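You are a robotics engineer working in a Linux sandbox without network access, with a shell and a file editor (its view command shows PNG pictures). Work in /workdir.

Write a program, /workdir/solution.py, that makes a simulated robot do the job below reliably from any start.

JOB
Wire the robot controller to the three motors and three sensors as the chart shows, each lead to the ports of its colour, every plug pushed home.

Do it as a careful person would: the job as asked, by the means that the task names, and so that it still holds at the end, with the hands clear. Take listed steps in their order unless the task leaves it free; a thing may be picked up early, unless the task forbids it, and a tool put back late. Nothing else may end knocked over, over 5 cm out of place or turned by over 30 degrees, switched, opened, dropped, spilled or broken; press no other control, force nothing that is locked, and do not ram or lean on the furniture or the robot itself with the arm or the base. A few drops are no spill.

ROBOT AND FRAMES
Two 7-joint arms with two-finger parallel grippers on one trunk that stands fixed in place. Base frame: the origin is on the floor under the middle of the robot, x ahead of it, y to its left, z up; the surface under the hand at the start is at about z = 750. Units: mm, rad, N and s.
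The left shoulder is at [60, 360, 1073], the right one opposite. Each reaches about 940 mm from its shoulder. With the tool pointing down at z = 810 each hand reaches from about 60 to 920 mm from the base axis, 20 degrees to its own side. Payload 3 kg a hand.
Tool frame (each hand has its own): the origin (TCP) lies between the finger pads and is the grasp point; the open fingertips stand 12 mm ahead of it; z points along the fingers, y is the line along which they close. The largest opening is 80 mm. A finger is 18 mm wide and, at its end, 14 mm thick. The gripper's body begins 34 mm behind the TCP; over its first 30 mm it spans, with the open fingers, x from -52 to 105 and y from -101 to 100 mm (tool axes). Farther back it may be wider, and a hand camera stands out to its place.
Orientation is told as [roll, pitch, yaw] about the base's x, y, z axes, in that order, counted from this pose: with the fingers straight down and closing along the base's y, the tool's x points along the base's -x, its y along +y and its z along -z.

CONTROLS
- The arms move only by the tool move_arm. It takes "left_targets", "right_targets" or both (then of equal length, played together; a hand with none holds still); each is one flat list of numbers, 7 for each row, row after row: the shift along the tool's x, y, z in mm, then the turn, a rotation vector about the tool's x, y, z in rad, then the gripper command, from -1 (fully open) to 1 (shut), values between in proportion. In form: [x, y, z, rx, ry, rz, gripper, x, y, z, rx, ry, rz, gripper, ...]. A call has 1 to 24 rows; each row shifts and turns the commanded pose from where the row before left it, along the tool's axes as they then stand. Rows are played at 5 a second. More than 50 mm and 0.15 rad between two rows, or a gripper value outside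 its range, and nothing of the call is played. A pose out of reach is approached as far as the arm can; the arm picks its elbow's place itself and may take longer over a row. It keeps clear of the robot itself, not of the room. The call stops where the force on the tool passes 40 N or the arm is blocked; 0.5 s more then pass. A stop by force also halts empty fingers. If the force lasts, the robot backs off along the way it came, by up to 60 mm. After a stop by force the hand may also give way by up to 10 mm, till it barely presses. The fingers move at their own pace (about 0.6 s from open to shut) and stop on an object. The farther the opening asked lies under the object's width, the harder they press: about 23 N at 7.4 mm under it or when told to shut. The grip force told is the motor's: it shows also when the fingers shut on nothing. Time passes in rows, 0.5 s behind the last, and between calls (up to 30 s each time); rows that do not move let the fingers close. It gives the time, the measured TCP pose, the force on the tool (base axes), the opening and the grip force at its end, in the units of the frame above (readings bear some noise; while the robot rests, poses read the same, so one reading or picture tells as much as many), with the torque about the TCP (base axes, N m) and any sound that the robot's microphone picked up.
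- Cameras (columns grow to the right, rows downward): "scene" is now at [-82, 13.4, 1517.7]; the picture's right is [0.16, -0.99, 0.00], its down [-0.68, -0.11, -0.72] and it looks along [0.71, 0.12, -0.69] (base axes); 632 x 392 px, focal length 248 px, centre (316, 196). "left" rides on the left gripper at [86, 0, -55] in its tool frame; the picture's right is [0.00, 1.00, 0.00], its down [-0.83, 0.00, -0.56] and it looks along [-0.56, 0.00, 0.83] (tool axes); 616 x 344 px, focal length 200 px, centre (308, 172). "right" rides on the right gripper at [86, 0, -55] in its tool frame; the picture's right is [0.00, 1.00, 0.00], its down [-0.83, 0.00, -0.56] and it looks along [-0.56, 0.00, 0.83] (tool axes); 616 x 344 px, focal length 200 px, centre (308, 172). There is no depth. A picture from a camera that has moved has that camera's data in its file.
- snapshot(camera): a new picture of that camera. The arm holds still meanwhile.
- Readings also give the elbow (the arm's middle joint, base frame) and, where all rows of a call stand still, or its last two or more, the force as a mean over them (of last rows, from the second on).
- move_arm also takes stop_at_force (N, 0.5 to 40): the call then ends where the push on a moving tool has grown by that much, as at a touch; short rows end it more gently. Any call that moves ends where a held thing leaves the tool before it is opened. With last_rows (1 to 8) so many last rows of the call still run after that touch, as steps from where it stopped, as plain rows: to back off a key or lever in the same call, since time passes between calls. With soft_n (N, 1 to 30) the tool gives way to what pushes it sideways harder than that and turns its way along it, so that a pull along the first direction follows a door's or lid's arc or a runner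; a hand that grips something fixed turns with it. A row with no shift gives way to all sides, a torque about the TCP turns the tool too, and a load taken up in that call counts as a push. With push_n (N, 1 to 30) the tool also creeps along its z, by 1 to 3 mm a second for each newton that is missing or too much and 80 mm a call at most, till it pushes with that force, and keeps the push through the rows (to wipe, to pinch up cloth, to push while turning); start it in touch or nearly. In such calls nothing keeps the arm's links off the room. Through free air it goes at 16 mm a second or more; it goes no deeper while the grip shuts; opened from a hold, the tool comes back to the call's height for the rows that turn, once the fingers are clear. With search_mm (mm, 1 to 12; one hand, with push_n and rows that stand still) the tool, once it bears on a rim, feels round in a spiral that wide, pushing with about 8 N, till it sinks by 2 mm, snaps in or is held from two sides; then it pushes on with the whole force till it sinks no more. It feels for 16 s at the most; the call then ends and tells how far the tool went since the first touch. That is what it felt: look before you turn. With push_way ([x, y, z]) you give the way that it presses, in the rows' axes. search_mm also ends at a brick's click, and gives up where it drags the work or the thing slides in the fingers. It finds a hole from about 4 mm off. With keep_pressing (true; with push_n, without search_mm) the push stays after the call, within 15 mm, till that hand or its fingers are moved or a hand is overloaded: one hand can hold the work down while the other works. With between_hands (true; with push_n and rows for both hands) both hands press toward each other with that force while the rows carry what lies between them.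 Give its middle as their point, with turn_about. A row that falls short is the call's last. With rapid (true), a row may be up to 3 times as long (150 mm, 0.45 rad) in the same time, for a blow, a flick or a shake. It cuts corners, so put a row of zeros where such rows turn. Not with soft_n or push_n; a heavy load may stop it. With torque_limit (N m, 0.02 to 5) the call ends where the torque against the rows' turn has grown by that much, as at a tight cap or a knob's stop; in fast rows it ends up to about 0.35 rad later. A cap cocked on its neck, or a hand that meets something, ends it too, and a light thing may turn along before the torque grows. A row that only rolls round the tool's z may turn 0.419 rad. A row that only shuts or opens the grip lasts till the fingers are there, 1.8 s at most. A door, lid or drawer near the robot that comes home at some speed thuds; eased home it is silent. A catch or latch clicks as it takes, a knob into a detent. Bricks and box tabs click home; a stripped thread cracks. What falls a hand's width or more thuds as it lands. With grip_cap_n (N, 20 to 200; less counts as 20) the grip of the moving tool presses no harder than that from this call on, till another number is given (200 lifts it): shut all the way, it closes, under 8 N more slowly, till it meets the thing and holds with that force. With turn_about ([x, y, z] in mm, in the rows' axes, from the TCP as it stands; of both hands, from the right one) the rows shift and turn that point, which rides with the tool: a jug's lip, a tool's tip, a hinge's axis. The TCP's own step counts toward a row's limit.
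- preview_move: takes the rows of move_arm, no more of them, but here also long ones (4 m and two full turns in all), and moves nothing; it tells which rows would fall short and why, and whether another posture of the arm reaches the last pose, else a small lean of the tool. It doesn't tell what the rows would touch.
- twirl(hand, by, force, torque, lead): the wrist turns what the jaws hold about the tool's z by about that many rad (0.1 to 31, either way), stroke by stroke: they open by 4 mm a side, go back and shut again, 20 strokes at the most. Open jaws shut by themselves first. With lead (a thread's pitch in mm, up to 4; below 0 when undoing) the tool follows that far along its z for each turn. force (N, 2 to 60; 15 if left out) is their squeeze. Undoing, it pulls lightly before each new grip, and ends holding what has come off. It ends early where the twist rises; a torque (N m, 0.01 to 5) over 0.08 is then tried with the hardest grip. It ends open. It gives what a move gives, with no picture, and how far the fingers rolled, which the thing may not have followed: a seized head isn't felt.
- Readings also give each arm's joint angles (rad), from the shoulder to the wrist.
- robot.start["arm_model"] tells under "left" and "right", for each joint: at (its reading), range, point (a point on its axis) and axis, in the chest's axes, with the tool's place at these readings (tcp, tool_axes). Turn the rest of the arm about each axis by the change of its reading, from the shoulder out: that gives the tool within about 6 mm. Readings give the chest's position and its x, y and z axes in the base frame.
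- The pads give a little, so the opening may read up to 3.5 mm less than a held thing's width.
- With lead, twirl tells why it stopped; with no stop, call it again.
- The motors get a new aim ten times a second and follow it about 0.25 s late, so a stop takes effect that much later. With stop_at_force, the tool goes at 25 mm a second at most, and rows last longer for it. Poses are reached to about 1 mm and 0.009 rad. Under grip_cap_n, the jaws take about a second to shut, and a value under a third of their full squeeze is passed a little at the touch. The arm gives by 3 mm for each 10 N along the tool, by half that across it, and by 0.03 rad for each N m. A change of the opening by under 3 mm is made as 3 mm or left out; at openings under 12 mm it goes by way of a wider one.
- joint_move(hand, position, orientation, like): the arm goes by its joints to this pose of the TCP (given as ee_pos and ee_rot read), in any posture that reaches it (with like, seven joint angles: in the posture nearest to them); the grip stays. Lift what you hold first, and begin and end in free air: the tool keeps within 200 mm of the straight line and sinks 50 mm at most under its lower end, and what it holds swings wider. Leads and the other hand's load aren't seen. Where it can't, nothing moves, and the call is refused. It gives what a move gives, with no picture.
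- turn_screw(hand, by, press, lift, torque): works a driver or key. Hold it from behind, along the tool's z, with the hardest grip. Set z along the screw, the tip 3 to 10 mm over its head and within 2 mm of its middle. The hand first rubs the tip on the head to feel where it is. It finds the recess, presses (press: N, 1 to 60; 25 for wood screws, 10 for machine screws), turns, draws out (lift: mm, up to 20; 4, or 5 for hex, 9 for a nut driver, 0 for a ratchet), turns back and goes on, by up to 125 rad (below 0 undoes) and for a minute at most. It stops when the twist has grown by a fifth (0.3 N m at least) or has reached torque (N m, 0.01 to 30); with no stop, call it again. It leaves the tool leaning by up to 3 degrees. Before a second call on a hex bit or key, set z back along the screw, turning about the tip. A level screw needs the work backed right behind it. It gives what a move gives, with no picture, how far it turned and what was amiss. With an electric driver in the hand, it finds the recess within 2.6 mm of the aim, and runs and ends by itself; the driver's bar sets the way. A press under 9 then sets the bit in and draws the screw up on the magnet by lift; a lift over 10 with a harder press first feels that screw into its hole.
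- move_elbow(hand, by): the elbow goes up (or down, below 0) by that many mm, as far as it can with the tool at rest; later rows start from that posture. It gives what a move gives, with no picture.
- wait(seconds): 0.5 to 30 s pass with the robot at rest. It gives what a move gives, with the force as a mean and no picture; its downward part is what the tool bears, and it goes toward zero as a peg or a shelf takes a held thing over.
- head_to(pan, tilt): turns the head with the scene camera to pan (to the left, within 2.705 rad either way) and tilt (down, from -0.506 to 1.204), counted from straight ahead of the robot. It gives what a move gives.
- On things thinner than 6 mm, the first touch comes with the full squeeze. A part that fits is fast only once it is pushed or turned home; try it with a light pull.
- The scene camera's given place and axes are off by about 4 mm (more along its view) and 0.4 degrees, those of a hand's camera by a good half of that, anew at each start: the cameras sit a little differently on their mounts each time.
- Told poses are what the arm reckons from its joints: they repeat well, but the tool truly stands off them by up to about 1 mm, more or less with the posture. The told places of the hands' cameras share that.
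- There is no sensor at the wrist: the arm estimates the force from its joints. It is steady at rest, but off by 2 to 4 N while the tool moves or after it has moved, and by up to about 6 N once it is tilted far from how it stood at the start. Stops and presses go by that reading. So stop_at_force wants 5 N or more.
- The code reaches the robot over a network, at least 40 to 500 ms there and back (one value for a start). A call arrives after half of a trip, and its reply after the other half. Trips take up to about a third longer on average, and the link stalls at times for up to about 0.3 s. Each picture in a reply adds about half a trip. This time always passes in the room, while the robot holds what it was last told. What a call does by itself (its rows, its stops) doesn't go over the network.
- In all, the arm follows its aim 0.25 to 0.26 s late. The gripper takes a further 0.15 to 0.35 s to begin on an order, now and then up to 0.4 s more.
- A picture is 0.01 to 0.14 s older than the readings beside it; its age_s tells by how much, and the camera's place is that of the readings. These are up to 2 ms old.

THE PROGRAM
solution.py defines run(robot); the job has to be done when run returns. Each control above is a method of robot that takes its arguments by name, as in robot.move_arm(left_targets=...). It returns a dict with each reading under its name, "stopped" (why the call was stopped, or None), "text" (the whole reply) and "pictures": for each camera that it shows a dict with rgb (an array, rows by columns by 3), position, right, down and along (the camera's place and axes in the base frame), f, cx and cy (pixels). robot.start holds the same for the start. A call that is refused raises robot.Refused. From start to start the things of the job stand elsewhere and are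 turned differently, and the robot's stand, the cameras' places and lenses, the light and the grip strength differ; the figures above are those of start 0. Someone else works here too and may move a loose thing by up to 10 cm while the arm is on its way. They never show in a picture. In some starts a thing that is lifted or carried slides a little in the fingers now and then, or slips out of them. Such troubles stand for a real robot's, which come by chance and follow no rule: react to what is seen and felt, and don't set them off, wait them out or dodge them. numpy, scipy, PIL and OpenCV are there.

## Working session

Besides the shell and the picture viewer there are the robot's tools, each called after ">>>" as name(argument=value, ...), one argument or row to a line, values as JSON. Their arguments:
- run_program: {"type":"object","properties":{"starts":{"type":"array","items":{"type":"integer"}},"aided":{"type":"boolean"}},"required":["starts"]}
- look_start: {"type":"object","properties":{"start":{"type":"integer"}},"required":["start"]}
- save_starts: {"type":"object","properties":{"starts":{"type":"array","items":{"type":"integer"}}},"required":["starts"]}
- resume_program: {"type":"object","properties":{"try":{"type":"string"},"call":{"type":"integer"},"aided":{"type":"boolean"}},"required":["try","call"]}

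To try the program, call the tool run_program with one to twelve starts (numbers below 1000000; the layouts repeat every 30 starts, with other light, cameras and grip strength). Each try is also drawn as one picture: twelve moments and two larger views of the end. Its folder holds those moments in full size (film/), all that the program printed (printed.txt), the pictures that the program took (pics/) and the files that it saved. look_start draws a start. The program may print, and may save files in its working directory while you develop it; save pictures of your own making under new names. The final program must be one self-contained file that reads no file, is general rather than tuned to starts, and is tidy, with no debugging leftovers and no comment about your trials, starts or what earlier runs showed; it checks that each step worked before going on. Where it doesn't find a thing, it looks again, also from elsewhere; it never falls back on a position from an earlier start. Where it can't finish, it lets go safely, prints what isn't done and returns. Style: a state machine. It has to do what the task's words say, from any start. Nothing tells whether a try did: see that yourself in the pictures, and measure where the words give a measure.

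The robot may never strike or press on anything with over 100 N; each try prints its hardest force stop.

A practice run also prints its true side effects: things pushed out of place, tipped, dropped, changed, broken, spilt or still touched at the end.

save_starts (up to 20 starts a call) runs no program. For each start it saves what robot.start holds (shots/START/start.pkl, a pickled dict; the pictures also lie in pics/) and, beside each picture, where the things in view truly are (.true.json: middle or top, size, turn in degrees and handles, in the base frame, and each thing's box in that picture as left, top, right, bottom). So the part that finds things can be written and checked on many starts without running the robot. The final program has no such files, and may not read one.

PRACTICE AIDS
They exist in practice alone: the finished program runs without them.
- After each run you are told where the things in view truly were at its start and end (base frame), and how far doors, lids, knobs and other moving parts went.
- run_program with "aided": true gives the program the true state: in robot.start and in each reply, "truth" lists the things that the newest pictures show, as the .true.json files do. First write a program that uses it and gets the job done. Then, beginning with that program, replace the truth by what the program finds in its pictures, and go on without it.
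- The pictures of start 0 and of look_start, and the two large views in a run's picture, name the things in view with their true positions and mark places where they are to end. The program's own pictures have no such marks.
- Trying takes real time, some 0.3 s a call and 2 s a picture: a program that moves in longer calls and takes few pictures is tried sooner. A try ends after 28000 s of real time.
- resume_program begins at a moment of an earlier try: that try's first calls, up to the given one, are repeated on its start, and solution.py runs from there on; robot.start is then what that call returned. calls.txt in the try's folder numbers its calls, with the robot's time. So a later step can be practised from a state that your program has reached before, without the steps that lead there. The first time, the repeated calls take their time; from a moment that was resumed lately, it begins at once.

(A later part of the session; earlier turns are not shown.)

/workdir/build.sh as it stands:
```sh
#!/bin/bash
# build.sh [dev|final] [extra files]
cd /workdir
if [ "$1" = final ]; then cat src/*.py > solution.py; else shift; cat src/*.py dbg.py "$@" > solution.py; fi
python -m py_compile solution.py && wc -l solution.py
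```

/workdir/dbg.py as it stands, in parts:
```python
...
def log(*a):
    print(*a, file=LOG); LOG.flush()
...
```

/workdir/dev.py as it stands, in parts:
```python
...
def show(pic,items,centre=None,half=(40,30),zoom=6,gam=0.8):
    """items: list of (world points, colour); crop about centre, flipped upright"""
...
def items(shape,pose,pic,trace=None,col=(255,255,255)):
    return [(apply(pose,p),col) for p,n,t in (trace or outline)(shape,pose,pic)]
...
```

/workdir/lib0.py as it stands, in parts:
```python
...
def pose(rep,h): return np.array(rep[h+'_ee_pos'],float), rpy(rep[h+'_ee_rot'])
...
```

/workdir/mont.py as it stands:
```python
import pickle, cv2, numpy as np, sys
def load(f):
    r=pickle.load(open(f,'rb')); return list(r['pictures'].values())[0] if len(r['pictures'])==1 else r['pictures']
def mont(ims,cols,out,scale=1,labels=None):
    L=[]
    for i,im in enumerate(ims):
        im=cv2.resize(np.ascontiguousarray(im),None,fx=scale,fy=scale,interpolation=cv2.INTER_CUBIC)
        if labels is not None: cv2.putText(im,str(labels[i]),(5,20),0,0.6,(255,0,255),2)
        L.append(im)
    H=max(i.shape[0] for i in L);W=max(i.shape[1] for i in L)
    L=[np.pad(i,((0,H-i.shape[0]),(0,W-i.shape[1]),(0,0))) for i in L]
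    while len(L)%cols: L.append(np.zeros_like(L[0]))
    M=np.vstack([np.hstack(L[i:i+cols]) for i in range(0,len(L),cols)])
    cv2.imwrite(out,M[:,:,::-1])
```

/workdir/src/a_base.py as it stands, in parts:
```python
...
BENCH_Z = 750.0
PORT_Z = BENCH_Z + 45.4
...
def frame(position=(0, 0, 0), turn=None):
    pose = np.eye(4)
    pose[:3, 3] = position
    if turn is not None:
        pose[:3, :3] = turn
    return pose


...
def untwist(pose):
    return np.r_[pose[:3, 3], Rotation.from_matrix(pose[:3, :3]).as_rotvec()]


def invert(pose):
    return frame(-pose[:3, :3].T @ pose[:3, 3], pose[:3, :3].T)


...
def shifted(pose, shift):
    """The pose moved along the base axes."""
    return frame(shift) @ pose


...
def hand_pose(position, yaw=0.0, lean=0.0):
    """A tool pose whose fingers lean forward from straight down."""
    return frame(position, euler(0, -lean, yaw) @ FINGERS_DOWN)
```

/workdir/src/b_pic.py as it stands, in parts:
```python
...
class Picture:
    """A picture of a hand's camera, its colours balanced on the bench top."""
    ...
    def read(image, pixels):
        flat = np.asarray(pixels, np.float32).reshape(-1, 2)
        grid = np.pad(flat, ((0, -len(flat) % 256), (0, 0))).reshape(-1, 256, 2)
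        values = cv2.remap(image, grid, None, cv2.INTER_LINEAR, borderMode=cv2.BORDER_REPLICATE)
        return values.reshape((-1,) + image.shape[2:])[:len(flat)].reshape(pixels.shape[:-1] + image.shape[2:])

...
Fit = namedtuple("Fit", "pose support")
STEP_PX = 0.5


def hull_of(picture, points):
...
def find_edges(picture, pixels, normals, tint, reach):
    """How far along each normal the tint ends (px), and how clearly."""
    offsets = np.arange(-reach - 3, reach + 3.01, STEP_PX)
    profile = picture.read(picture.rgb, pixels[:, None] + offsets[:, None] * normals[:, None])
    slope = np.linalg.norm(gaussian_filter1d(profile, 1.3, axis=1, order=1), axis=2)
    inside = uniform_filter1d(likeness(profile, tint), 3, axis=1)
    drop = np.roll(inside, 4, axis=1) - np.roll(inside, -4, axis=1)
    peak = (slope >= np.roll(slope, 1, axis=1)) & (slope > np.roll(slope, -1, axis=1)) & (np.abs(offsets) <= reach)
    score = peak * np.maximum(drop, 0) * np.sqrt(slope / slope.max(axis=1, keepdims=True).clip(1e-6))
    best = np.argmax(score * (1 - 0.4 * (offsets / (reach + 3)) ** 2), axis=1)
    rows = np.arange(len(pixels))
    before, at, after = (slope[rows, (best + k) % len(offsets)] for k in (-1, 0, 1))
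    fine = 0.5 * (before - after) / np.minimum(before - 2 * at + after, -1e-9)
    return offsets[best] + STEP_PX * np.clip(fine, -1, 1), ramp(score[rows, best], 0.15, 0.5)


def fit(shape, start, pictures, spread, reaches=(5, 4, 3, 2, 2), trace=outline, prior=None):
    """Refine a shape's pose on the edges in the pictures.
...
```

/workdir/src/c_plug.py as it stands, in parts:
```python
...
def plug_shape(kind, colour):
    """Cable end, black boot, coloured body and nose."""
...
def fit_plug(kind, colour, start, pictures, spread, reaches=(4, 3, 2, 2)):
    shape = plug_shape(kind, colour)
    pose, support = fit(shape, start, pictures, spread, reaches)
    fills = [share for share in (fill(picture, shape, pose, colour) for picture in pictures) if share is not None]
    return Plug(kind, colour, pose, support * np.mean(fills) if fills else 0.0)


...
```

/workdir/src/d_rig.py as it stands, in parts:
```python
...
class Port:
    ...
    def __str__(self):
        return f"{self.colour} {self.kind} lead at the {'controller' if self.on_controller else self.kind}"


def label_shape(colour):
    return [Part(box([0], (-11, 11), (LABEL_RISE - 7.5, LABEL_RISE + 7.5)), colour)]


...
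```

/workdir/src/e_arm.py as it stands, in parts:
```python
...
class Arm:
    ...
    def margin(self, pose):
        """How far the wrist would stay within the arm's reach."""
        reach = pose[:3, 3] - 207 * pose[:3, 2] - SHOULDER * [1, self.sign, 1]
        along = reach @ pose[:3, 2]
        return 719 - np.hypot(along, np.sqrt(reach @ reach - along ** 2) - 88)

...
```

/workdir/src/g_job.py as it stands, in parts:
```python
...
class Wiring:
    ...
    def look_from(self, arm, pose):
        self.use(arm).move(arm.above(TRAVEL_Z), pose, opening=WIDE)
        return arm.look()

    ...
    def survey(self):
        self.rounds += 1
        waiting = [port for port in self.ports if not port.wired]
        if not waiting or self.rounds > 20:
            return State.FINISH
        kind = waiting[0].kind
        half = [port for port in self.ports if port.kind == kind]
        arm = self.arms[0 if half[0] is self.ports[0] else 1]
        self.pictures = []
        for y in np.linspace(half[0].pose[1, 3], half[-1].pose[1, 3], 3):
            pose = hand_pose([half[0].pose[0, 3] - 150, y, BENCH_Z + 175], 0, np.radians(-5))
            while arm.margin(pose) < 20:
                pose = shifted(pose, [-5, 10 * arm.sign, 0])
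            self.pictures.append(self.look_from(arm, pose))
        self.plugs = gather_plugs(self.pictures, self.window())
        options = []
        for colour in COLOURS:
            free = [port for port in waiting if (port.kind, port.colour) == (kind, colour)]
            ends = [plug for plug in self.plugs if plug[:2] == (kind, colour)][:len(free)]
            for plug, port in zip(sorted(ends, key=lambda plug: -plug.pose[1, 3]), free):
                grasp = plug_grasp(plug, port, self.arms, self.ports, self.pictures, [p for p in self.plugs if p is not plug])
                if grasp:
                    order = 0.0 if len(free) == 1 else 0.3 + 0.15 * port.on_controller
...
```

View /workdir/runs/012_start1/film.png

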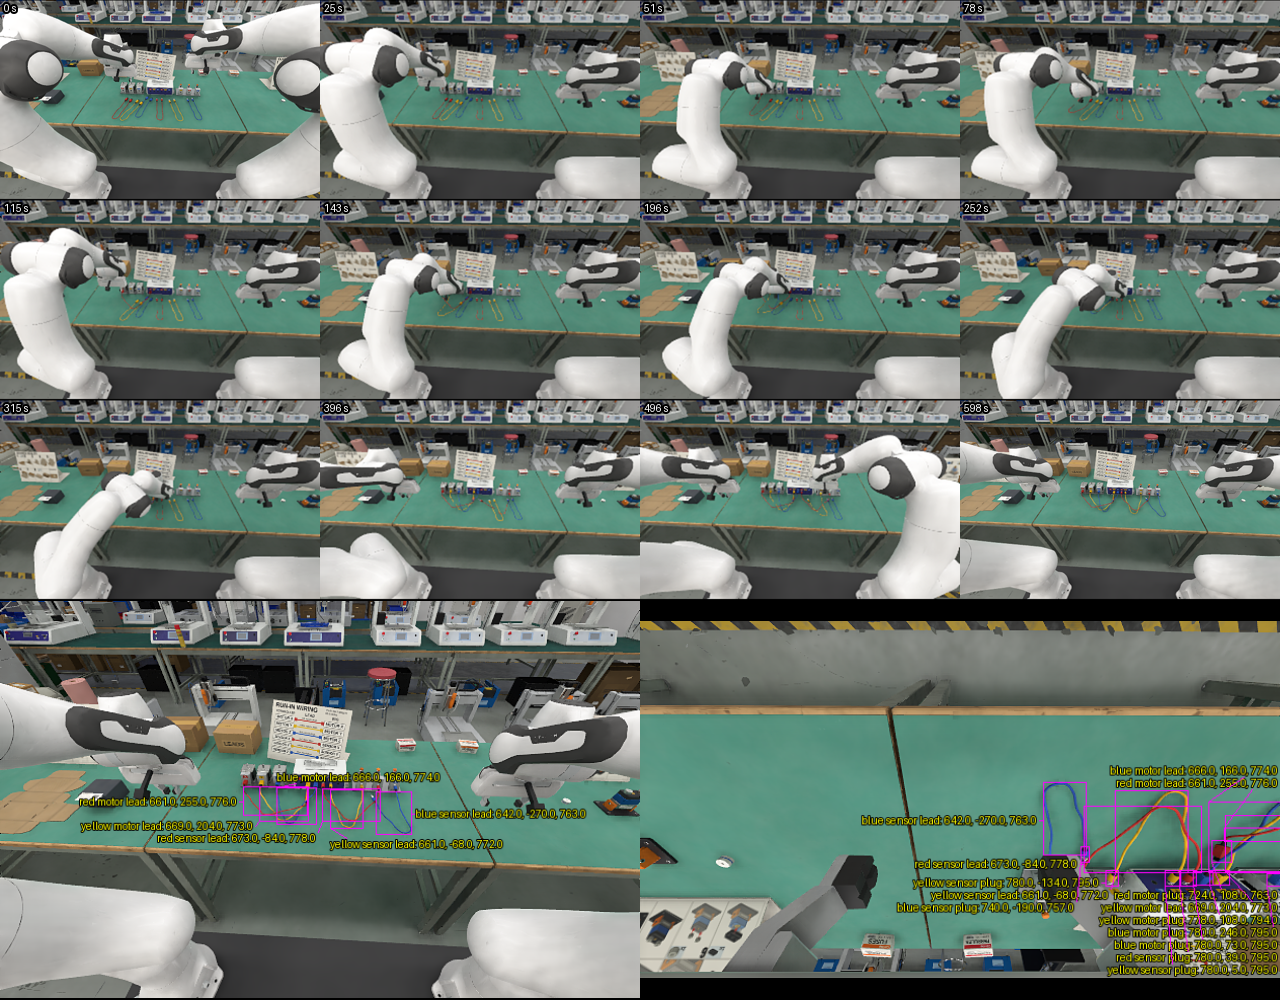

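```bash
cd /workdir && cat > lg.py <<'E'
import sys,re
# lg.py run start from to  : compact log (drops survey moves)
import glob
f=glob.glob(f'/workdir/runs/{int(sys.argv[1]):03d}_start{sys.argv[2]}*/log.txt')[0]
a=int(sys.argv[3]) if len(sys.argv)>3 else 0; b=int(sys.argv[4]) if len(sys.argv)>4 else 10**6
st='';c=0
for l in open(f):
    m=re.match(r'([A-Z_]+) call (\d+)',l)
    if m: st=m.group(1); c=int(m.group(2))
    if not a<=c<=b: continue
    if st=='SURVEY' and (re.match(r'     [lr] ',l) and 'heard' not in l and 'stopped' not in l): continue
    l=l.rstrip().replace('the force on the tool changed by as much as','TOUCH').replace(' lead at the','').replace('-0 ','0 ').replace('     ','  ')
    l=re.sub(r' \| ?(left|right)_mean force: \[[^]]*\]','',l)
    print(l[:190])
E
grep -n "pop\|left the tool\|thud\|reach" runs/012_start*/log.txt | cut -c1-220; python lg.py 12 0 57 75 | grep -v "plug .* sensor"
```

```text
runs/012_start0/log.txt:49:     l 13r 14 -> (734.8,296.4,816.8|r-0 p-18 y0) F [ 2.9 -0.3  0.3] w 0.0 t 45.6  stopped in row 12 (left hand): the held thing left the tool; the commanded  
runs/012_start1/log.txt:265:     l 30r 20 -> (762.1,104.0,807.8|r0 p-18 y1) F [-1.6  1.4  2.9] w 17.4 t 265.2 heard: pop stopped in row 17 (left hand): the force on the tool changed by as much as  
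INSERT call 57 t 118.0 blue motor motor
  pic 18
  fit blue motor (753.3,296.7,796.0|r0 p-1 y0) score 0.70 moved [-0.2 -0.   0.1]
  sight nose [-18.2  -0.1   2.1] deg [ 0.1 -1.   0.1] port [795.7 296.4 794.3] held (2.6,-0.1,-6.7|r0 p-1 y-0)
  l 4r 10 -> (763.7,296.6,800.3|r0 p-17 y-0) F [ 1.4  0.1 -1.1] w 17.5 t 120.0
  pic 19
  fit blue motor (767.0,296.7,793.6|r0 p0 y-0) score 0.65 moved [0.3 0.  0.1]
  sight nose [-4.  -0.1 -0.4] deg [-0.1 -0.5 -0.4] port [796.  296.6 794.1] held (2.8,-0.0,-6.7|r0 p-1 y0)
  l 22r 20 -> (765.8,296.1,800.2|r0 p-17 y-0) F [ 1.3 -0.3 -0.3] w 17.5 t 123.1  stopped in row 9 (left hand): TOUCH w
  l 2r  -> (760.2,296.8,801.1|r0 p-17 y0) F [ 2.6 -0.7 -0.4] w 17.5 t 124.2
  pic 20
  fit blue motor (762.8,297.2,794.6|r0 p0 y0) score 0.67 moved [-0.4 -0.  -0.1]
  sight nose [-7.9  0.6  0.3] deg [0.1 0.3 0.2] port [795.9 296.4 793.8] held (2.4,-0.1,-6.8|r0 p-1 y0)
  l 1r 10 -> (764.4,296.1,800.7|r0 p-17 y0) F [ 2.3 -2.3  2. ] w 17.5 t 125.5
  pic 21
  fit blue motor (767.0,297.1,793.9|r0 p0 y-0) score 0.68 moved [ 0.2  0.  -0.1]
  sight nose [-3.7  0.5 -0.5] deg [-0.3  0.3 -0.3] port [796.2 295.6 794.1] held (2.6,-0.0,-6.8|r0 p-1 y0)
  l 22r 20 -> (765.8,296.5,801.5|r0 p-17 y0) F [-0.8  0.9  4.1] w 17.5 t 128.6  stopped in row 10 (left hand): TOUCH
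  l 2r  -> (760.8,296.0,800.5|r0 p-17 y0) F [ 1.3 -1.   1.3] w 17.5 t 129.8
  pic 22
  fit blue motor (763.5,296.3,793.9|r0 p-1 y1) score 0.62 moved [-0.1 -0.   0.3]
  sight nose [-7.5 -0.2  0.3] deg [ 0.5 -1.2  0.4] port [796.2 296.6 794.2] held (2.5,-0.0,-6.5|r0 p-2 y0)
  l 1r 10 -> (763.8,296.1,800.4|r0 p-17 y0) F [ 1.7 -0.3  1.3] w 17.5 t 131.1
  pic 23
  fit blue motor (766.5,296.4,793.9|r0 p0 y0) score 0.63 moved [ 0.1  0.  -0.1]
  sight nose [-4.2 -0.3 -0.3] deg [-0.2  0.1  0. ] port [796.  296.4 794. ] held (2.6,-0.0,-6.6|r0 p-1 y0)
  l 22r 20 -> (765.9,296.3,800.1|r0 p-16 y0) F [ 1.5 -0.3  0.8] w 17.5 t 134.2  stopped in row 10 (left hand): TOUCH
  l 2r  -> (761.0,296.6,801.1|r0 p-17 y0) F [ 2.4  0.9 -1.5] w 17.5 t 135.4
PUT_DOWN call 72 t 135.4 blue motor motor
  l 8r 14 -> (683.6,296.3,800.9|r0 p-17 y0) F [ 2.1 -0.8  1.2] w 17.5 t 139.1
  l 4r 8 -> (684.1,297.4,778.6|r0 p-17 y-0) F [1.  0.  3.1] w 17.5 t 141.2  stopped in row 4 (left hand): TOUCH w
  l 2r  -> (683.9,296.1,778.7|r0 p-17 y-0) F [ 1.7 -1.4  2.2] w 25.5 t 142.6
  l 4r  -> (683.2,296.0,833.5|r0 p-17 y-0) F [1.6 3.  0.4] w 25.5 t 144.1
```

```bash
cd /workdir && cat >> dev.py <<'E'
def rundir(run,st): return glob.glob(f'/workdir/runs/{int(run):03d}_start{st}*')[0] if not glob.glob(f'/workdir/runs/{int(run):03d}_start{st}') else f'/workdir/runs/{int(run):03d}_start{st}'
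def pic(run,st,n):
    d=pickle.load(open(f'{rundir(run,st)}/p{n:03d}.pkl','rb'))
    p=Picture(d['shot'],d['mount'],d['opening']); p.truth=d['truth']; p.raw=d['shot']['rgb']; return p
def truth(p,name='plug'):
    t=p.truth['things'] if isinstance(p.truth,dict) else p.truth
    return [(x['name'],x['centre'],x.get('yaw',-90)+90,x.get('tilt')) for x in t if name in x['name']]
E
cat > pv.py <<'E'
import sys
from dev import *
# pv.py run:start:n,n,n ... [-s scale] [-c cols]
a=sys.argv[1:]; sc=1.25; cols=2
if '-s' in a: i=a.index('-s'); sc=float(a[i+1]); del a[i:i+2]
if '-c' in a: i=a.index('-c'); cols=int(a[i+1]); del a[i:i+2]
ims=[];lab=[]
for x in a:
    r,s,ns=x.split(':')
    for n in ns.split(','):
        n=int(n)
        if n<0: n+=len(glob.glob(rundir(r,s)+'/p[0-9]*.pkl'))
        ims.append(pic(r,s,n).raw[::-1,::-1]); lab.append(f'{s}:{n}')
mont(ims,cols,'v/a.png',sc,lab)
E
python pv.py 12:0:18,19,17,14; python -c "
from dev import *
for n in (17,18,19,21): print(truth(pic(12,0,n),'blue motor plug'))
"; python lg.py 12 1 0 400 | grep -A9 "INSERT.*motor motor" | grep -v "fit\|pic" | head -50
```

```text
[('blue motor plug', [739.0, 311.0, 758.0], 10.0, 87), ('blue motor plug', [780.0, 123.0, 795.0], 0.0, 91)]
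[('blue motor plug', [755.0, 296.0, 795.0], 0.0, 88), ('blue motor plug', [780.0, 123.0, 795.0], 0.0, 91)]
[('blue motor plug', [768.0, 296.0, 793.0], 0.0, 87), ('blue motor plug', [780.0, 123.0, 795.0], 0.0, 91)]
[('blue motor plug', [769.0, 296.0, 793.0], 0.0, 87), ('blue motor plug', [780.0, 123.0, 795.0], 0.0, 91)]
INSERT call 23 t 51.4 red motor motor
  sight nose [-19.7  -0.2   0.4] deg [-0.1 -0.3  0.3] port [796.7 395.6 794.5] held (2.7,-0.1,-8.4|r0 p0 y0)
  l 4r 10 -> (765.1,395.9,802.4|r0 p-18 y-0) F [ 0.7  0.3 -0.3] w 17.4 t 53.8
  sight nose [-3.4  0.  -0.6] deg [-0.4  0.2 -0.1] port [796.7 395.8 794.4] held (2.7,-0.1,-8.5|r0 p0 y0)
  l 21r 20 -> (776.6,395.7,803.4|r0 p-18 y-0) F [-4.1 -0.3  3.3] w 17.4 t 59.0 heard: snap stopped in row 18 (left hand): TOUCH
RELEASE call 27 t 59.0 red motor motor
--
INSERT call 62 t 143.0 yellow motor motor
  sight nose [-19.8   0.1   0.5] deg [-0.3 -1.2 -0.1] port [798.1 320.7 794.4] held (4.2,-0.1,-8.2|r0 p-1 y-0)
  l 4r 10 -> (764.8,320.9,802.1|r0 p-17 y0) F [ 0.5  0.5 -0.7] w 17.4 t 145.4
  sight nose [-3.3  0.4  0.3] deg [0.1 0.8 0.3] port [797.  320.7 793.5] held (3.4,-0.0,-8.1|r0 p0 y-0)
  l 21r 20 -> (775.5,320.6,803.0|r0 p-18 y0) F [-2.   0.5  2.3] w 17.4 t 150.9 heard: snap stopped in row 18 (left hand): TOUCH
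RELEASE call 66 t 150.9 yellow motor motor
--
INSERT call 80 t 186.0 blue motor motor
  sight nose [-17.6  -1.6  -0.2] deg [-0.2  0.1  0. ] port [796.5 245.9 794.5] held (3.7,0.1,-8.2|r0 p0 y0)
  l 4r 10 -> (762.3,246.0,802.0|r0 p-18 y-0) F [ 0.7 -0.7 -0.6] w 17.4 t 188.4
  sight nose [-5.7  0.5 -0.6] deg [-0.2  0.6  0.1] port [796.4 245.6 794.3] held (2.9,0.0,-8.1|r0 p1 y0)
  l 24r 20 -> (776.2,245.9,802.9|r0 p-18 y-0) F [ 0.4 -0.1 -0.2] w 17.4 t 194.4 heard: snap stopped in row 22 (left hand): TOUCH
RELEASE call 84 t 194.4 blue motor motor
```

View /workdir/v/a.png

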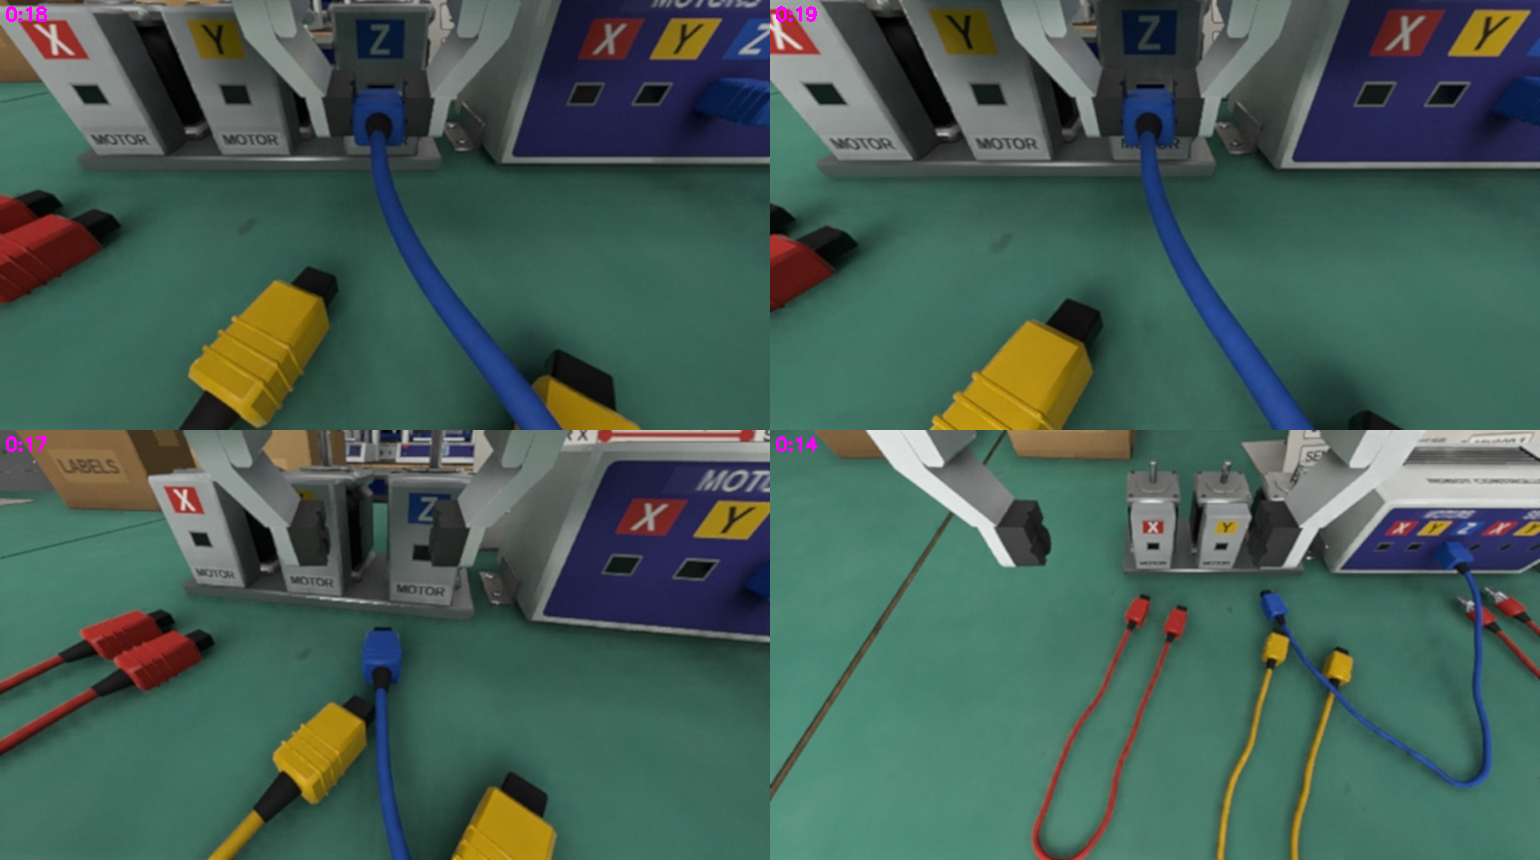

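```bash
cd /workdir && cat > /tmp/t7.py <<'E'
from dev import *
ims=[];lab=[]
for st,n,kind,col,y in [(0,18,'motor','blue',296),(0,19,'motor','blue',296),(0,13,'motor','blue',123.8),(0,21,'motor','blue',296)]:
    p=pic(12,st,n)
    held=invert(hand_pose([-2,0,8],0,np.radians(18)))
    q=fit_plug(kind,col,p.tool@held,[p],[4,0.5,3,0.02,0.1,0.01],(7,6,5,4,3,2,2))
    L=fit(label_shape(col),frame([796,y,PORT_Z]),[p],[2,3,2,1e-4,1e-4,1e-4],(6,4,3,2))
    print(n,'score %.2f'%q.score,q.pose[:3,3],np.degrees(untwist(q.pose)[3:]),L.pose[:3,3],p.tool[:3,3])
    ims.append(show(p,items(plug_shape(kind,col),q.pose,p)+items(label_shape(col),L.pose,p),q.pose[:3,3]+[0,0,12],(30,62),7)); lab.append(n)
mont(ims,4,'v/a.png',1,lab)
E
python /tmp/t7.py
```

```text
18 score 0.69 [753.31 296.66 796.02] [ 0.1  -0.96  0.29] [797.42 296.92 794.3 ] [750.78 296.68 802.76]
19 score 0.65 [766.95 296.68 793.58] [-0.02 -0.45 -0.18] [796.73 296.69 794.2 ] [764.23 296.71 800.31]
13 score 0.84 [764.02 123.8  794.21] [-0.01  0.74  0.14] [794.17 123.9  794.23] [763.8  123.88 801.93]
21 score 0.67 [766.94 297.07 793.89] [-0.32  0.31 -0.09] [796.44 296.58 794.2 ] [764.45 297.15 800.76]
```

View /workdir/v/a.png

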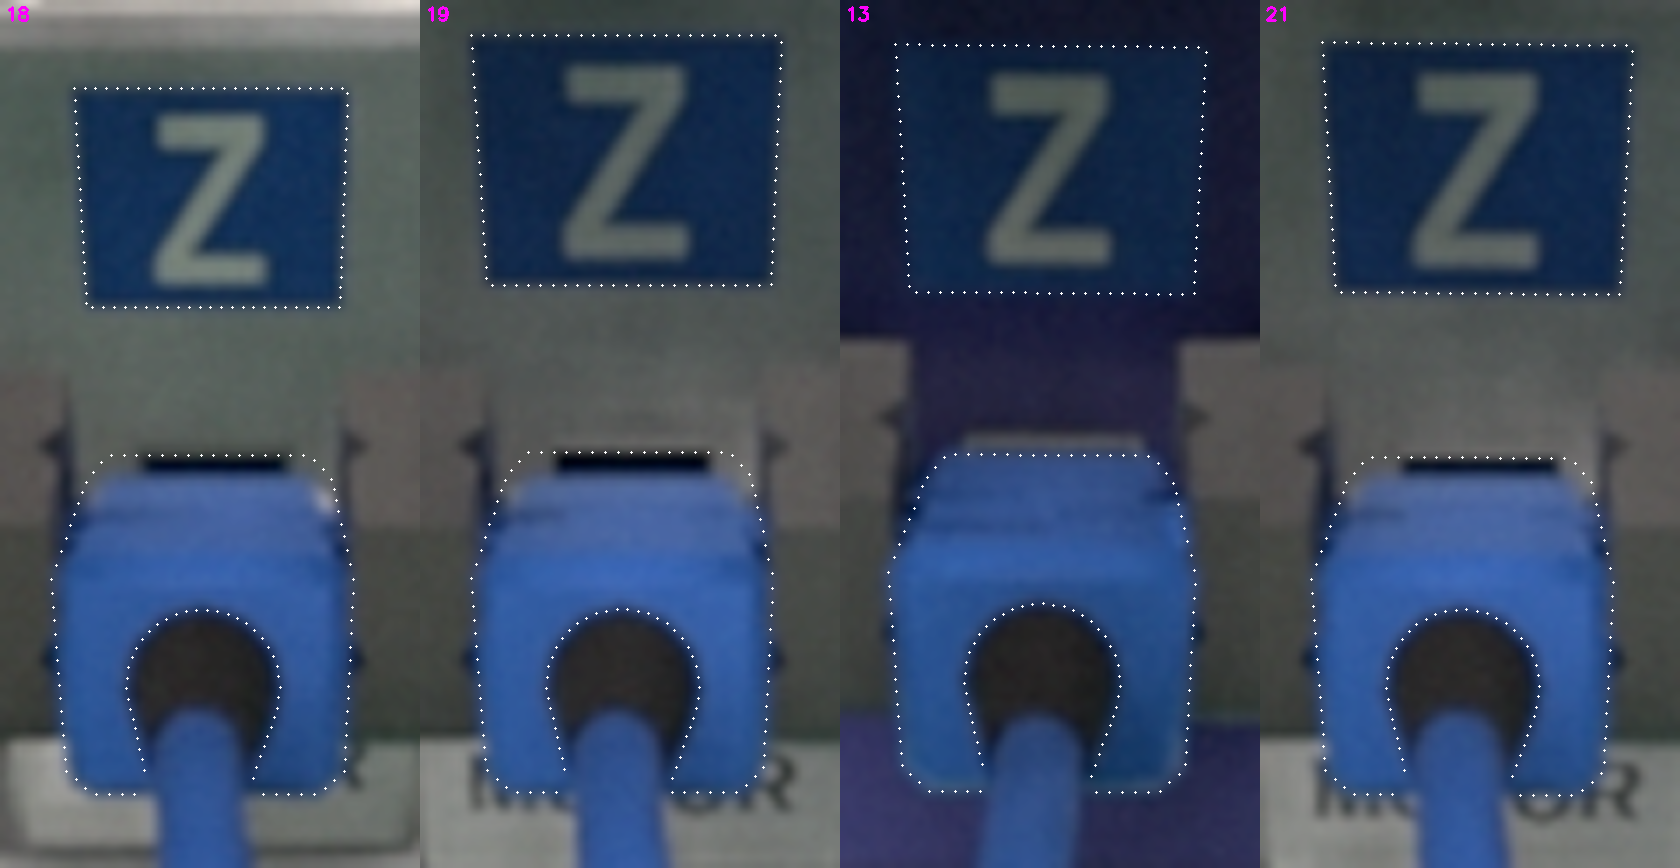

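```bash
cd /workdir && python - <<'E'
s=open('src/b_pic.py').read()
s=s.replace('''    slope = np.linalg.norm(gaussian_filter1d(profile, 1.3, axis=1, order=1), axis=2)
''','''    change = gaussian_filter1d(profile, 1.3, axis=1, order=1)
    slope = np.maximum(-change @ CONTRAST[tint], 0) if tint in CONTRAST else np.linalg.norm(change, axis=2)
''')
s=s.replace('''STEP_PX = 0.5
''','''STEP_PX = 0.5
CONTRAST = {"red": (1, -1, 0), "yellow": (0, 1, -1), "blue": (-1, 0, 1)}
''')
open('src/b_pic.py','w').write(s)
E
python /tmp/t7.py; python /tmp/t6.py; python lg.py 12 1 86 125 | grep -v "plug .* sensor"
```

```text
18 score 0.86 [754.5  296.71 795.2 ] [0.05 1.44 0.31] [797.43 296.95 794.3 ] [750.78 296.68 802.76]
19 score 0.84 [767.31 296.68 792.77] [-0.14  2.62 -0.2 ] [796.78 296.69 794.2 ] [764.23 296.71 800.31]
13 score 0.85 [764.57 123.79 794.18] [-0.05  0.44  0.1 ] [793.82 123.91 794.27] [763.8  123.88 801.93]
21 score 0.90 [767.58 297.1  793.25] [-0.56  2.4  -0.03] [796.55 296.57 794.2 ] [764.45 297.15 800.76]
red1 score 0.75 [729.86  85.08 757.26] [-0.12 -0.03 17.23] rel [-1.42 -0.   -0.11] label 0.00 [796.   88.4 795.4] nose-port [-41.79   4.24 -38.14]
red2 score 0.65 [752.5   88.9  794.98] [-0.02  0.12  0.79] rel [-1.31 -0.07 -0.16] label 0.99 [792.73  89.78 794.37] nose-port [-14.73  -0.53   0.55]
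red3 score 0.64 [763.67  88.47 794.94] [-0.04  0.56  0.28] rel [-1.56 -0.06 -0.07] label 0.98 [793.04  89.75 794.25] nose-port [-3.87 -1.15  0.44]
red4 score 0.64 [779.18  89.9  794.69] [0.21 0.07 0.25] rel [-1.82  0.05  0.01] label 0.97 [793.23  89.95 794.13] nose-port [11.45  0.06  0.53]
blu1 score 0.90 [677.94 180.73 757.25] [ -0.24   0.69 -25.  ] rel [-2.53 -0.06 -1.51] label 0.00 [796.  122.4 795.4] nose-port [-94.95  47.56 -38.43]
blu2 score 0.83 [750.38 122.14 794.79] [ 0.07  0.35 -0.03] rel [-2.26  0.02 -1.53] label 0.88 [794.34 123.62 794.  ] nose-port [-18.46  -1.49   0.63]
blu3 score 0.83 [762.95 122.75 794.6 ] [-0.19  0.47 -0.08] rel [-2.58 -0.01 -1.52] label 0.92 [794.07 123.83 794.34] nose-port [-5.62 -1.12  0.05]
blu4 score 0.80 [778.18 123.11 794.88] [0.01 1.05 0.14] rel [-2.73 -0.04 -1.49] label 0.79 [794.52 123.5  794.2 ] nose-port [ 9.15 -0.33  0.21]
SURVEY call 86 t 199.1
  pic 29
  pic 30
  pic 31
   plug yellow motor (668.7,212.0,757.9|r-2 p2 y-30) 0.51
   plug blue motor (718.0,131.4,758.1|r-1 p1 y-27) 0.61
   option [668.7 212. ] -> yellow motor controller: 0.56 left (664.4,214.5,765.4|r0 p-18 y-30) open 23.0
   option [718.  131.4] -> blue motor controller: 1.16 left (716.2,132.2,765.4|r0 p-18 y-27) open 30.0
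GRASP call 92 t 208.6 yellow motor controller
  l 9r  -> (662.7,214.0,820.3|r0 p-18 y-30) F [-0.2  0.9  0.9] w 32.5 t 214.5
  pic 32
  fit yellow motor (667.9,212.7,758.3|r0 p1 y-30) score 0.52 moved [-1.   0.1  0.4]
   option [667.9 212.7] -> yellow motor controller: 0.35 left (666.2,213.6,765.4|r0 p-18 y-30) open 23.0
  l 1r  -> (666.2,214.0,810.2|r0 p-18 y-30) F [0.7 0.8 0.7] w 22.7 t 216.8
  l 9r 8 -> (667.1,213.5,774.9|r0 p-18 y-30) F [1.  0.4 0.3] w 23.1 t 219.7  stopped in row 9 (left hand): TOUCH w
  l 4r  -> (666.6,213.6,830.1|r0 p-18 y-30) F [ 0.3  0.6 -0.8] w 22.7 t 221.5
SURVEY call 97 t 221.5
  pic 33
  pic 34
  pic 35
   plug yellow motor (674.5,204.8,758.6|r-3 p1 y-49) 0.48
   plug blue motor (718.0,131.3,758.1|r-3 p2 y-26) 0.62
   option [674.5 204.8] -> yellow motor controller: 0.37 left (673.2,206.3,765.4|r0 p-18 y-49) open 30.0
   option [718.  131.3] -> blue motor controller: 1.15 left (716.2,132.2,765.4|r0 p-18 y-26) open 30.0
GRASP call 103 t 229.4 yellow motor controller
  l 11r  -> (673.4,204.9,820.4|r0 p-19 y-50) F [0.5 0.5 0.7] w 39.9 t 235.6
  pic 36
  fit yellow motor (674.4,205.8,758.1|r-1 p1 y-49) score 0.51 moved [-0.8  0.6 -0.4]
   option [674.4 205.8] -> yellow motor controller: 0.18 left (673.1,207.3,765.4|r0 p-18 y-49) open 30.0
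  l 1r  -> (673.0,207.8,809.1|r0 p-18 y-49) F [ 1.   0.6 -0.7] w 30.0 t 237.9
  l 9r 8 -> (673.2,207.5,766.2|r0 p-18 y-49) F [ 1.  -0.6  0.5] w 30.0 t 240.7
  l 2r  -> (673.0,207.3,766.3|r0 p-18 y-49) F [ 0.6 -0.8  0.3] w 17.4 t 242.5
CARRY call 108 t 242.5 yellow motor controller
  l 14r 14 -> (746.5,106.4,804.4|r0 p-18 y-0) F [-5.1  3.8  3. ] w 17.4 t 251.8
INSERT call 109 t 251.8 yellow motor controller
  pic 37
  fit yellow motor (748.1,105.9,795.8|r0 p0 y-0) score 0.87 moved [-0.2 -0.1 -0.3]
  sight nose [-17.9  -0.4   1.1] deg [ 0.3 -0.2 -0.2] port [791.8 106.8 795. ] held (1.9,0.0,-8.4|r0 p0 y-0)
  l 4r 10 -> (752.9,105.6,805.3|r0 p-18 y0) F [-3.5  2.9  1.5] w 17.4 t 254.3  stopped in row 4 (left hand): TOUCH w
  pic 38
  fit yellow motor (753.9,105.4,796.4|r0 p0 y0) score 0.87 moved [-0.5 -0.   0.1]
  sight nose [-11.9  -1.    1.5] deg [0.5 0.3 0. ] port [791.7 106.6 795.4] held (1.4,0.0,-8.4|r0 p0 y-0)
  l 3r 10 -> (752.4,105.6,804.5|r0 p-18 y-0) F [-3.3  1.6  0.9] w 17.4 t 256.4  stopped in row 3 (left hand): TOUCH w
  pic 39
  fit yellow motor (753.3,105.4,796.3|r0 p0 y-0) score 0.87 moved [-0.1  0.   0. ]
  sight nose [-12.   -1.2   1.5] deg [ 0.2 -0.2 -0.4] port [791.3 106.6 794.7] held (1.3,0.0,-8.3|r0 p0 y-0)
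  l 3r 10 -> (752.6,105.8,804.7|r-1 p-18 y0) F [-3.5  1.3  0.5] w 17.4 t 258.6  stopped in row 3 (left hand): TOUCH w
  pic 40
  fit yellow motor (753.7,105.5,796.6|r0 p0 y-0) score 0.88 moved [ 0. -0. -0.]
  sight nose [-11.8  -1.    1.6] deg [-0.1 -0.  -0.2] port [791.3 106.6 794.7] held (1.3,-0.0,-8.4|r0 p0 y-0)
  l 3r 10 -> (752.8,105.3,804.3|r0 p-18 y0) F [-2.2  0.8  0.5] w 17.4 t 260.9  stopped in row 3 (left hand): TOUCH w
  l 30r 20 -> (762.1,104.0,807.8|r0 p-18 y1) F [-1.6  1.4  2.9] w 17.4 t 265.2 heard: pop stopped in row 17 (left hand): TOUCH
  l 2r  -> (758.6,105.4,804.9|r-1 p-19 y-0) F [ 2.2 -1.9  3.3] w 17.4 t 266.6
  pic 41
  fit yellow motor (759.7,105.1,796.0|r0 p0 y-0) score 0.86 moved [ 0.2 -0.  -0.1]
  sight nose [-6.1 -1.4  1.3] deg [-0.3 -0.5 -0.4] port [791.8 106.5 795.4] held (1.5,-0.0,-8.4|r0 p0 y-0)
  l 1r 10 -> (758.6,105.9,802.7|r0 p-18 y0) F [-5.3 -1.2  5.6] w 17.4 t 268.4
  pic 42
  fit yellow motor (759.3,105.5,794.1|r0 p0 y0) score 0.85 moved [-0.1  0.   0. ]
  sight nose [-7.  -0.7 -0.8] deg [0.2 0.2 0. ] port [792.5 106.5 795. ] held (1.5,-0.0,-8.4|r0 p0 y-0)
  l 1r 10 -> (762.4,109.0,801.0|r0 p-17 y0) F [1.2 0.1 1.1] w 17.4 t 270.2
  pic 43
  fit yellow motor (762.9,108.9,792.3|r0 p0 y-0) score 0.84 moved [-0. -0. -0.]
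  sight nose [-2.9  2.3 -2.6] deg [ 0.1  0.5 -0.1] port [792.2 106.6 794.9] held (1.4,-0.0,-8.4|r0 p0 y-0)
  l 1r 10 -> (760.4,107.1,803.2|r-1 p-18 y1) F [1.5 1.7 0.3] w 17.4 t 272.1
  pic 44
  fit yellow motor (761.8,106.5,794.7|r0 p0 y0) score 0.87 moved [ 0.1  0.  -0. ]
  sight nose [-3.8  0.4  0. ] deg [-0.4 -0.   0.4] port [791.3 106.8 794.8] held (1.5,-0.0,-8.4|r0 p0 y-0)
  l 22r 20 -> (775.6,106.7,803.8|r0 p-18 y0) F [-0.1 -0.3 -0.1] w 17.4 t 278.2 heard: snap stopped in row 22 (left hand): TOUCH
```

```bash
cd /workdir && python pv.py 12:1:30,36,37,40,41,44,-1,-2
```

```text
(no output)
```

View /workdir/v/a.png

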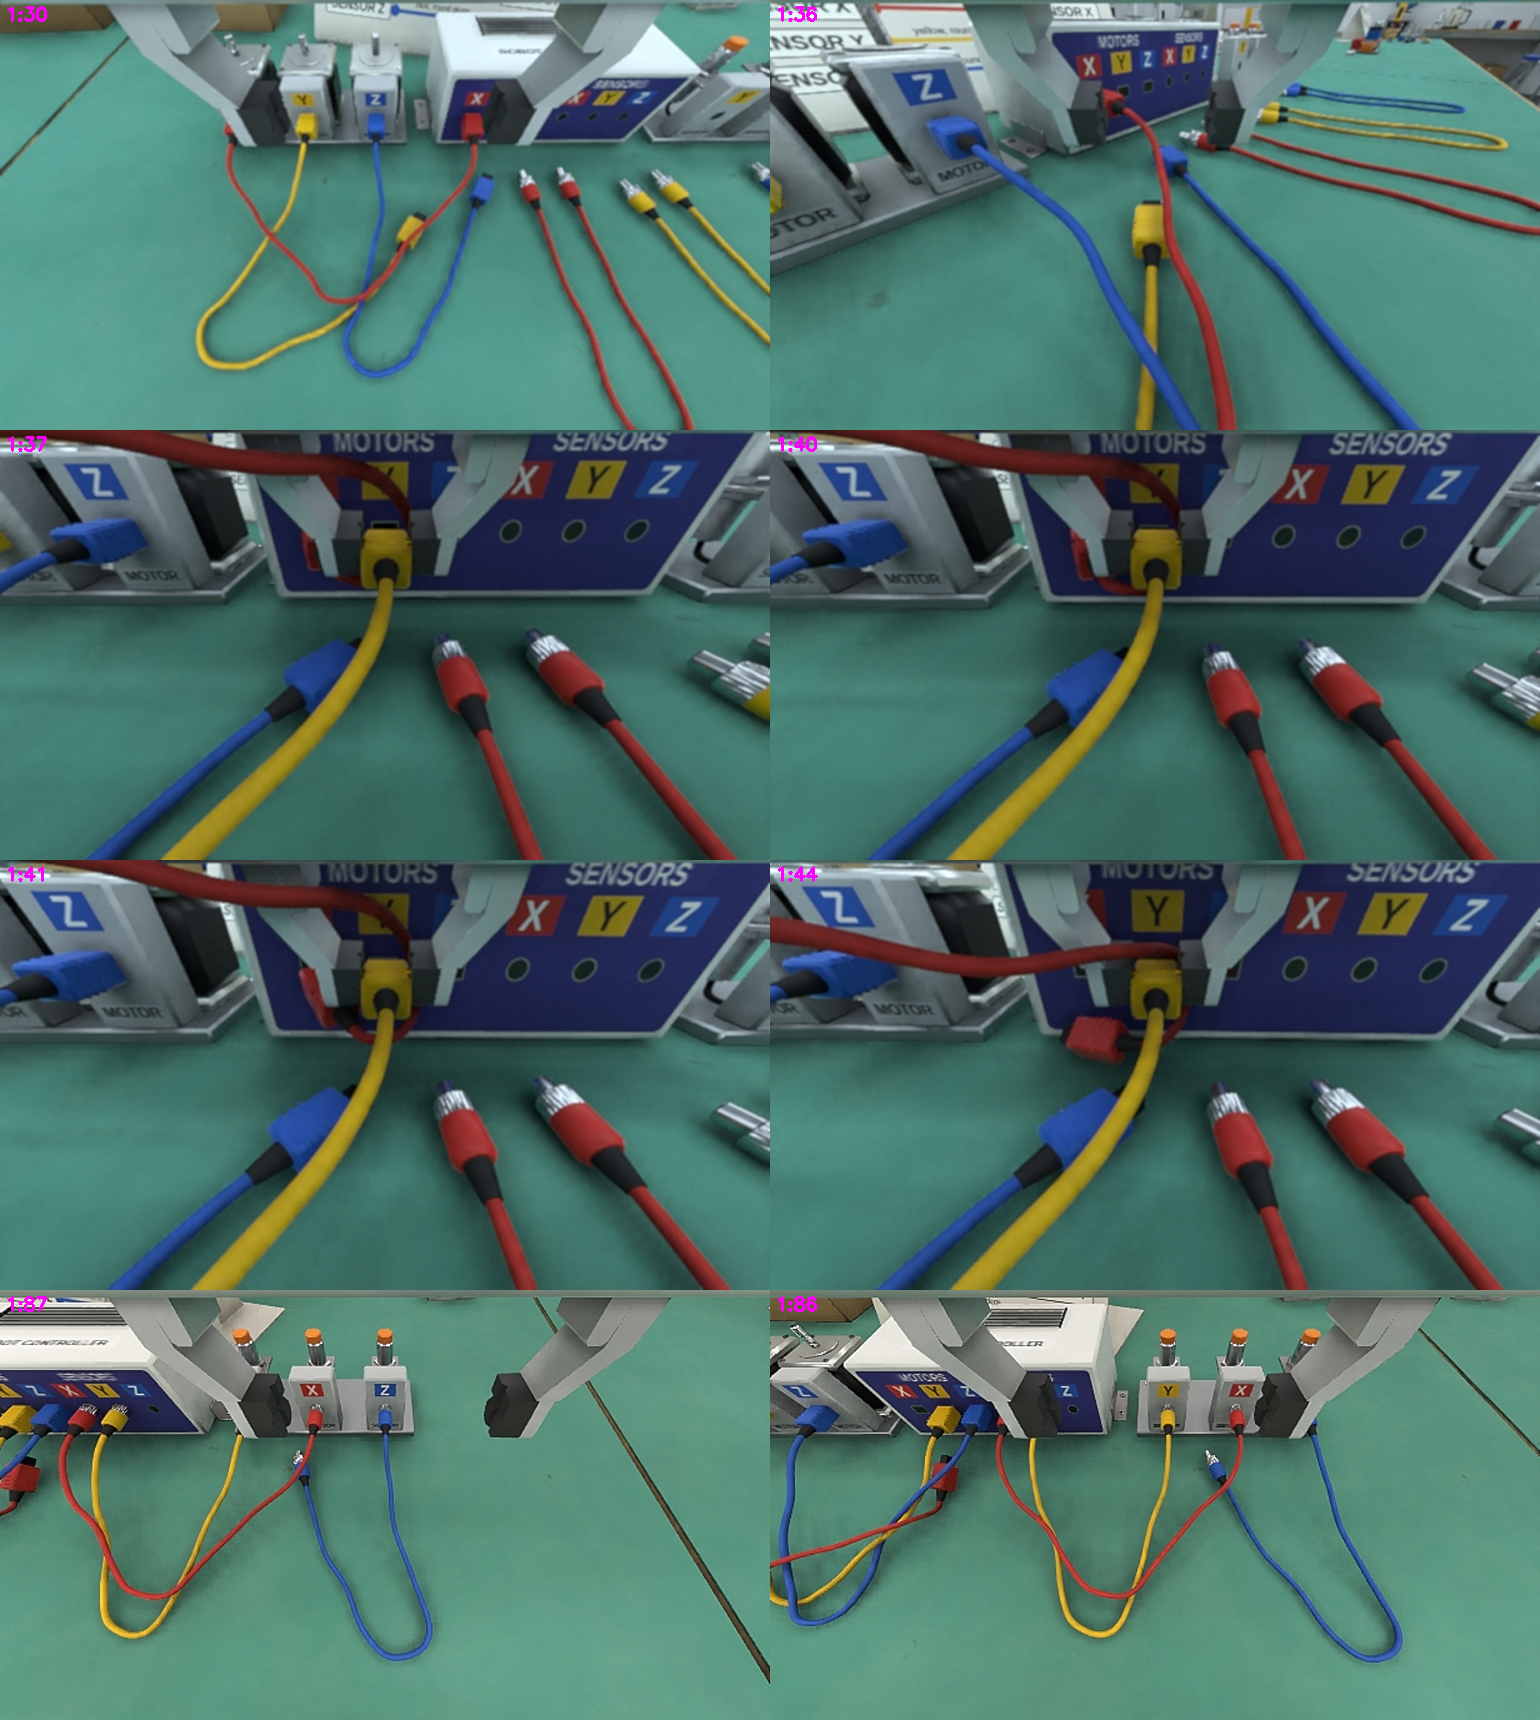

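```bash
cd /workdir
python - <<'E'
s=open('src/g_job.py').read()
old=s[s.index('        for y in np.linspace(half[0].pose[1, 3]'):s.index('        self.plugs = gather_plugs')]
new='''        for index, y in enumerate(np.linspace(half[0].pose[1, 3] + 10, half[-1].pose[1, 3] - 10, 5)):
            away, lean = ((125, 4), (215, -8))[index % 2]
            pose = hand_pose([half[0].pose[0, 3] - away, y, BENCH_Z + 175], 0, np.radians(lean))
            while arm.margin(pose) < 20:
                pose = shifted(pose, [-5, 10 * arm.sign, 0])
            self.pictures.append(self.look_from(arm, pose))
'''
s=s.replace(old,new).replace('self.rounds > 20','self.rounds > 13')
open('src/g_job.py','w').write(s)
E
./build.sh dev
```

```text
923 solution.py
```

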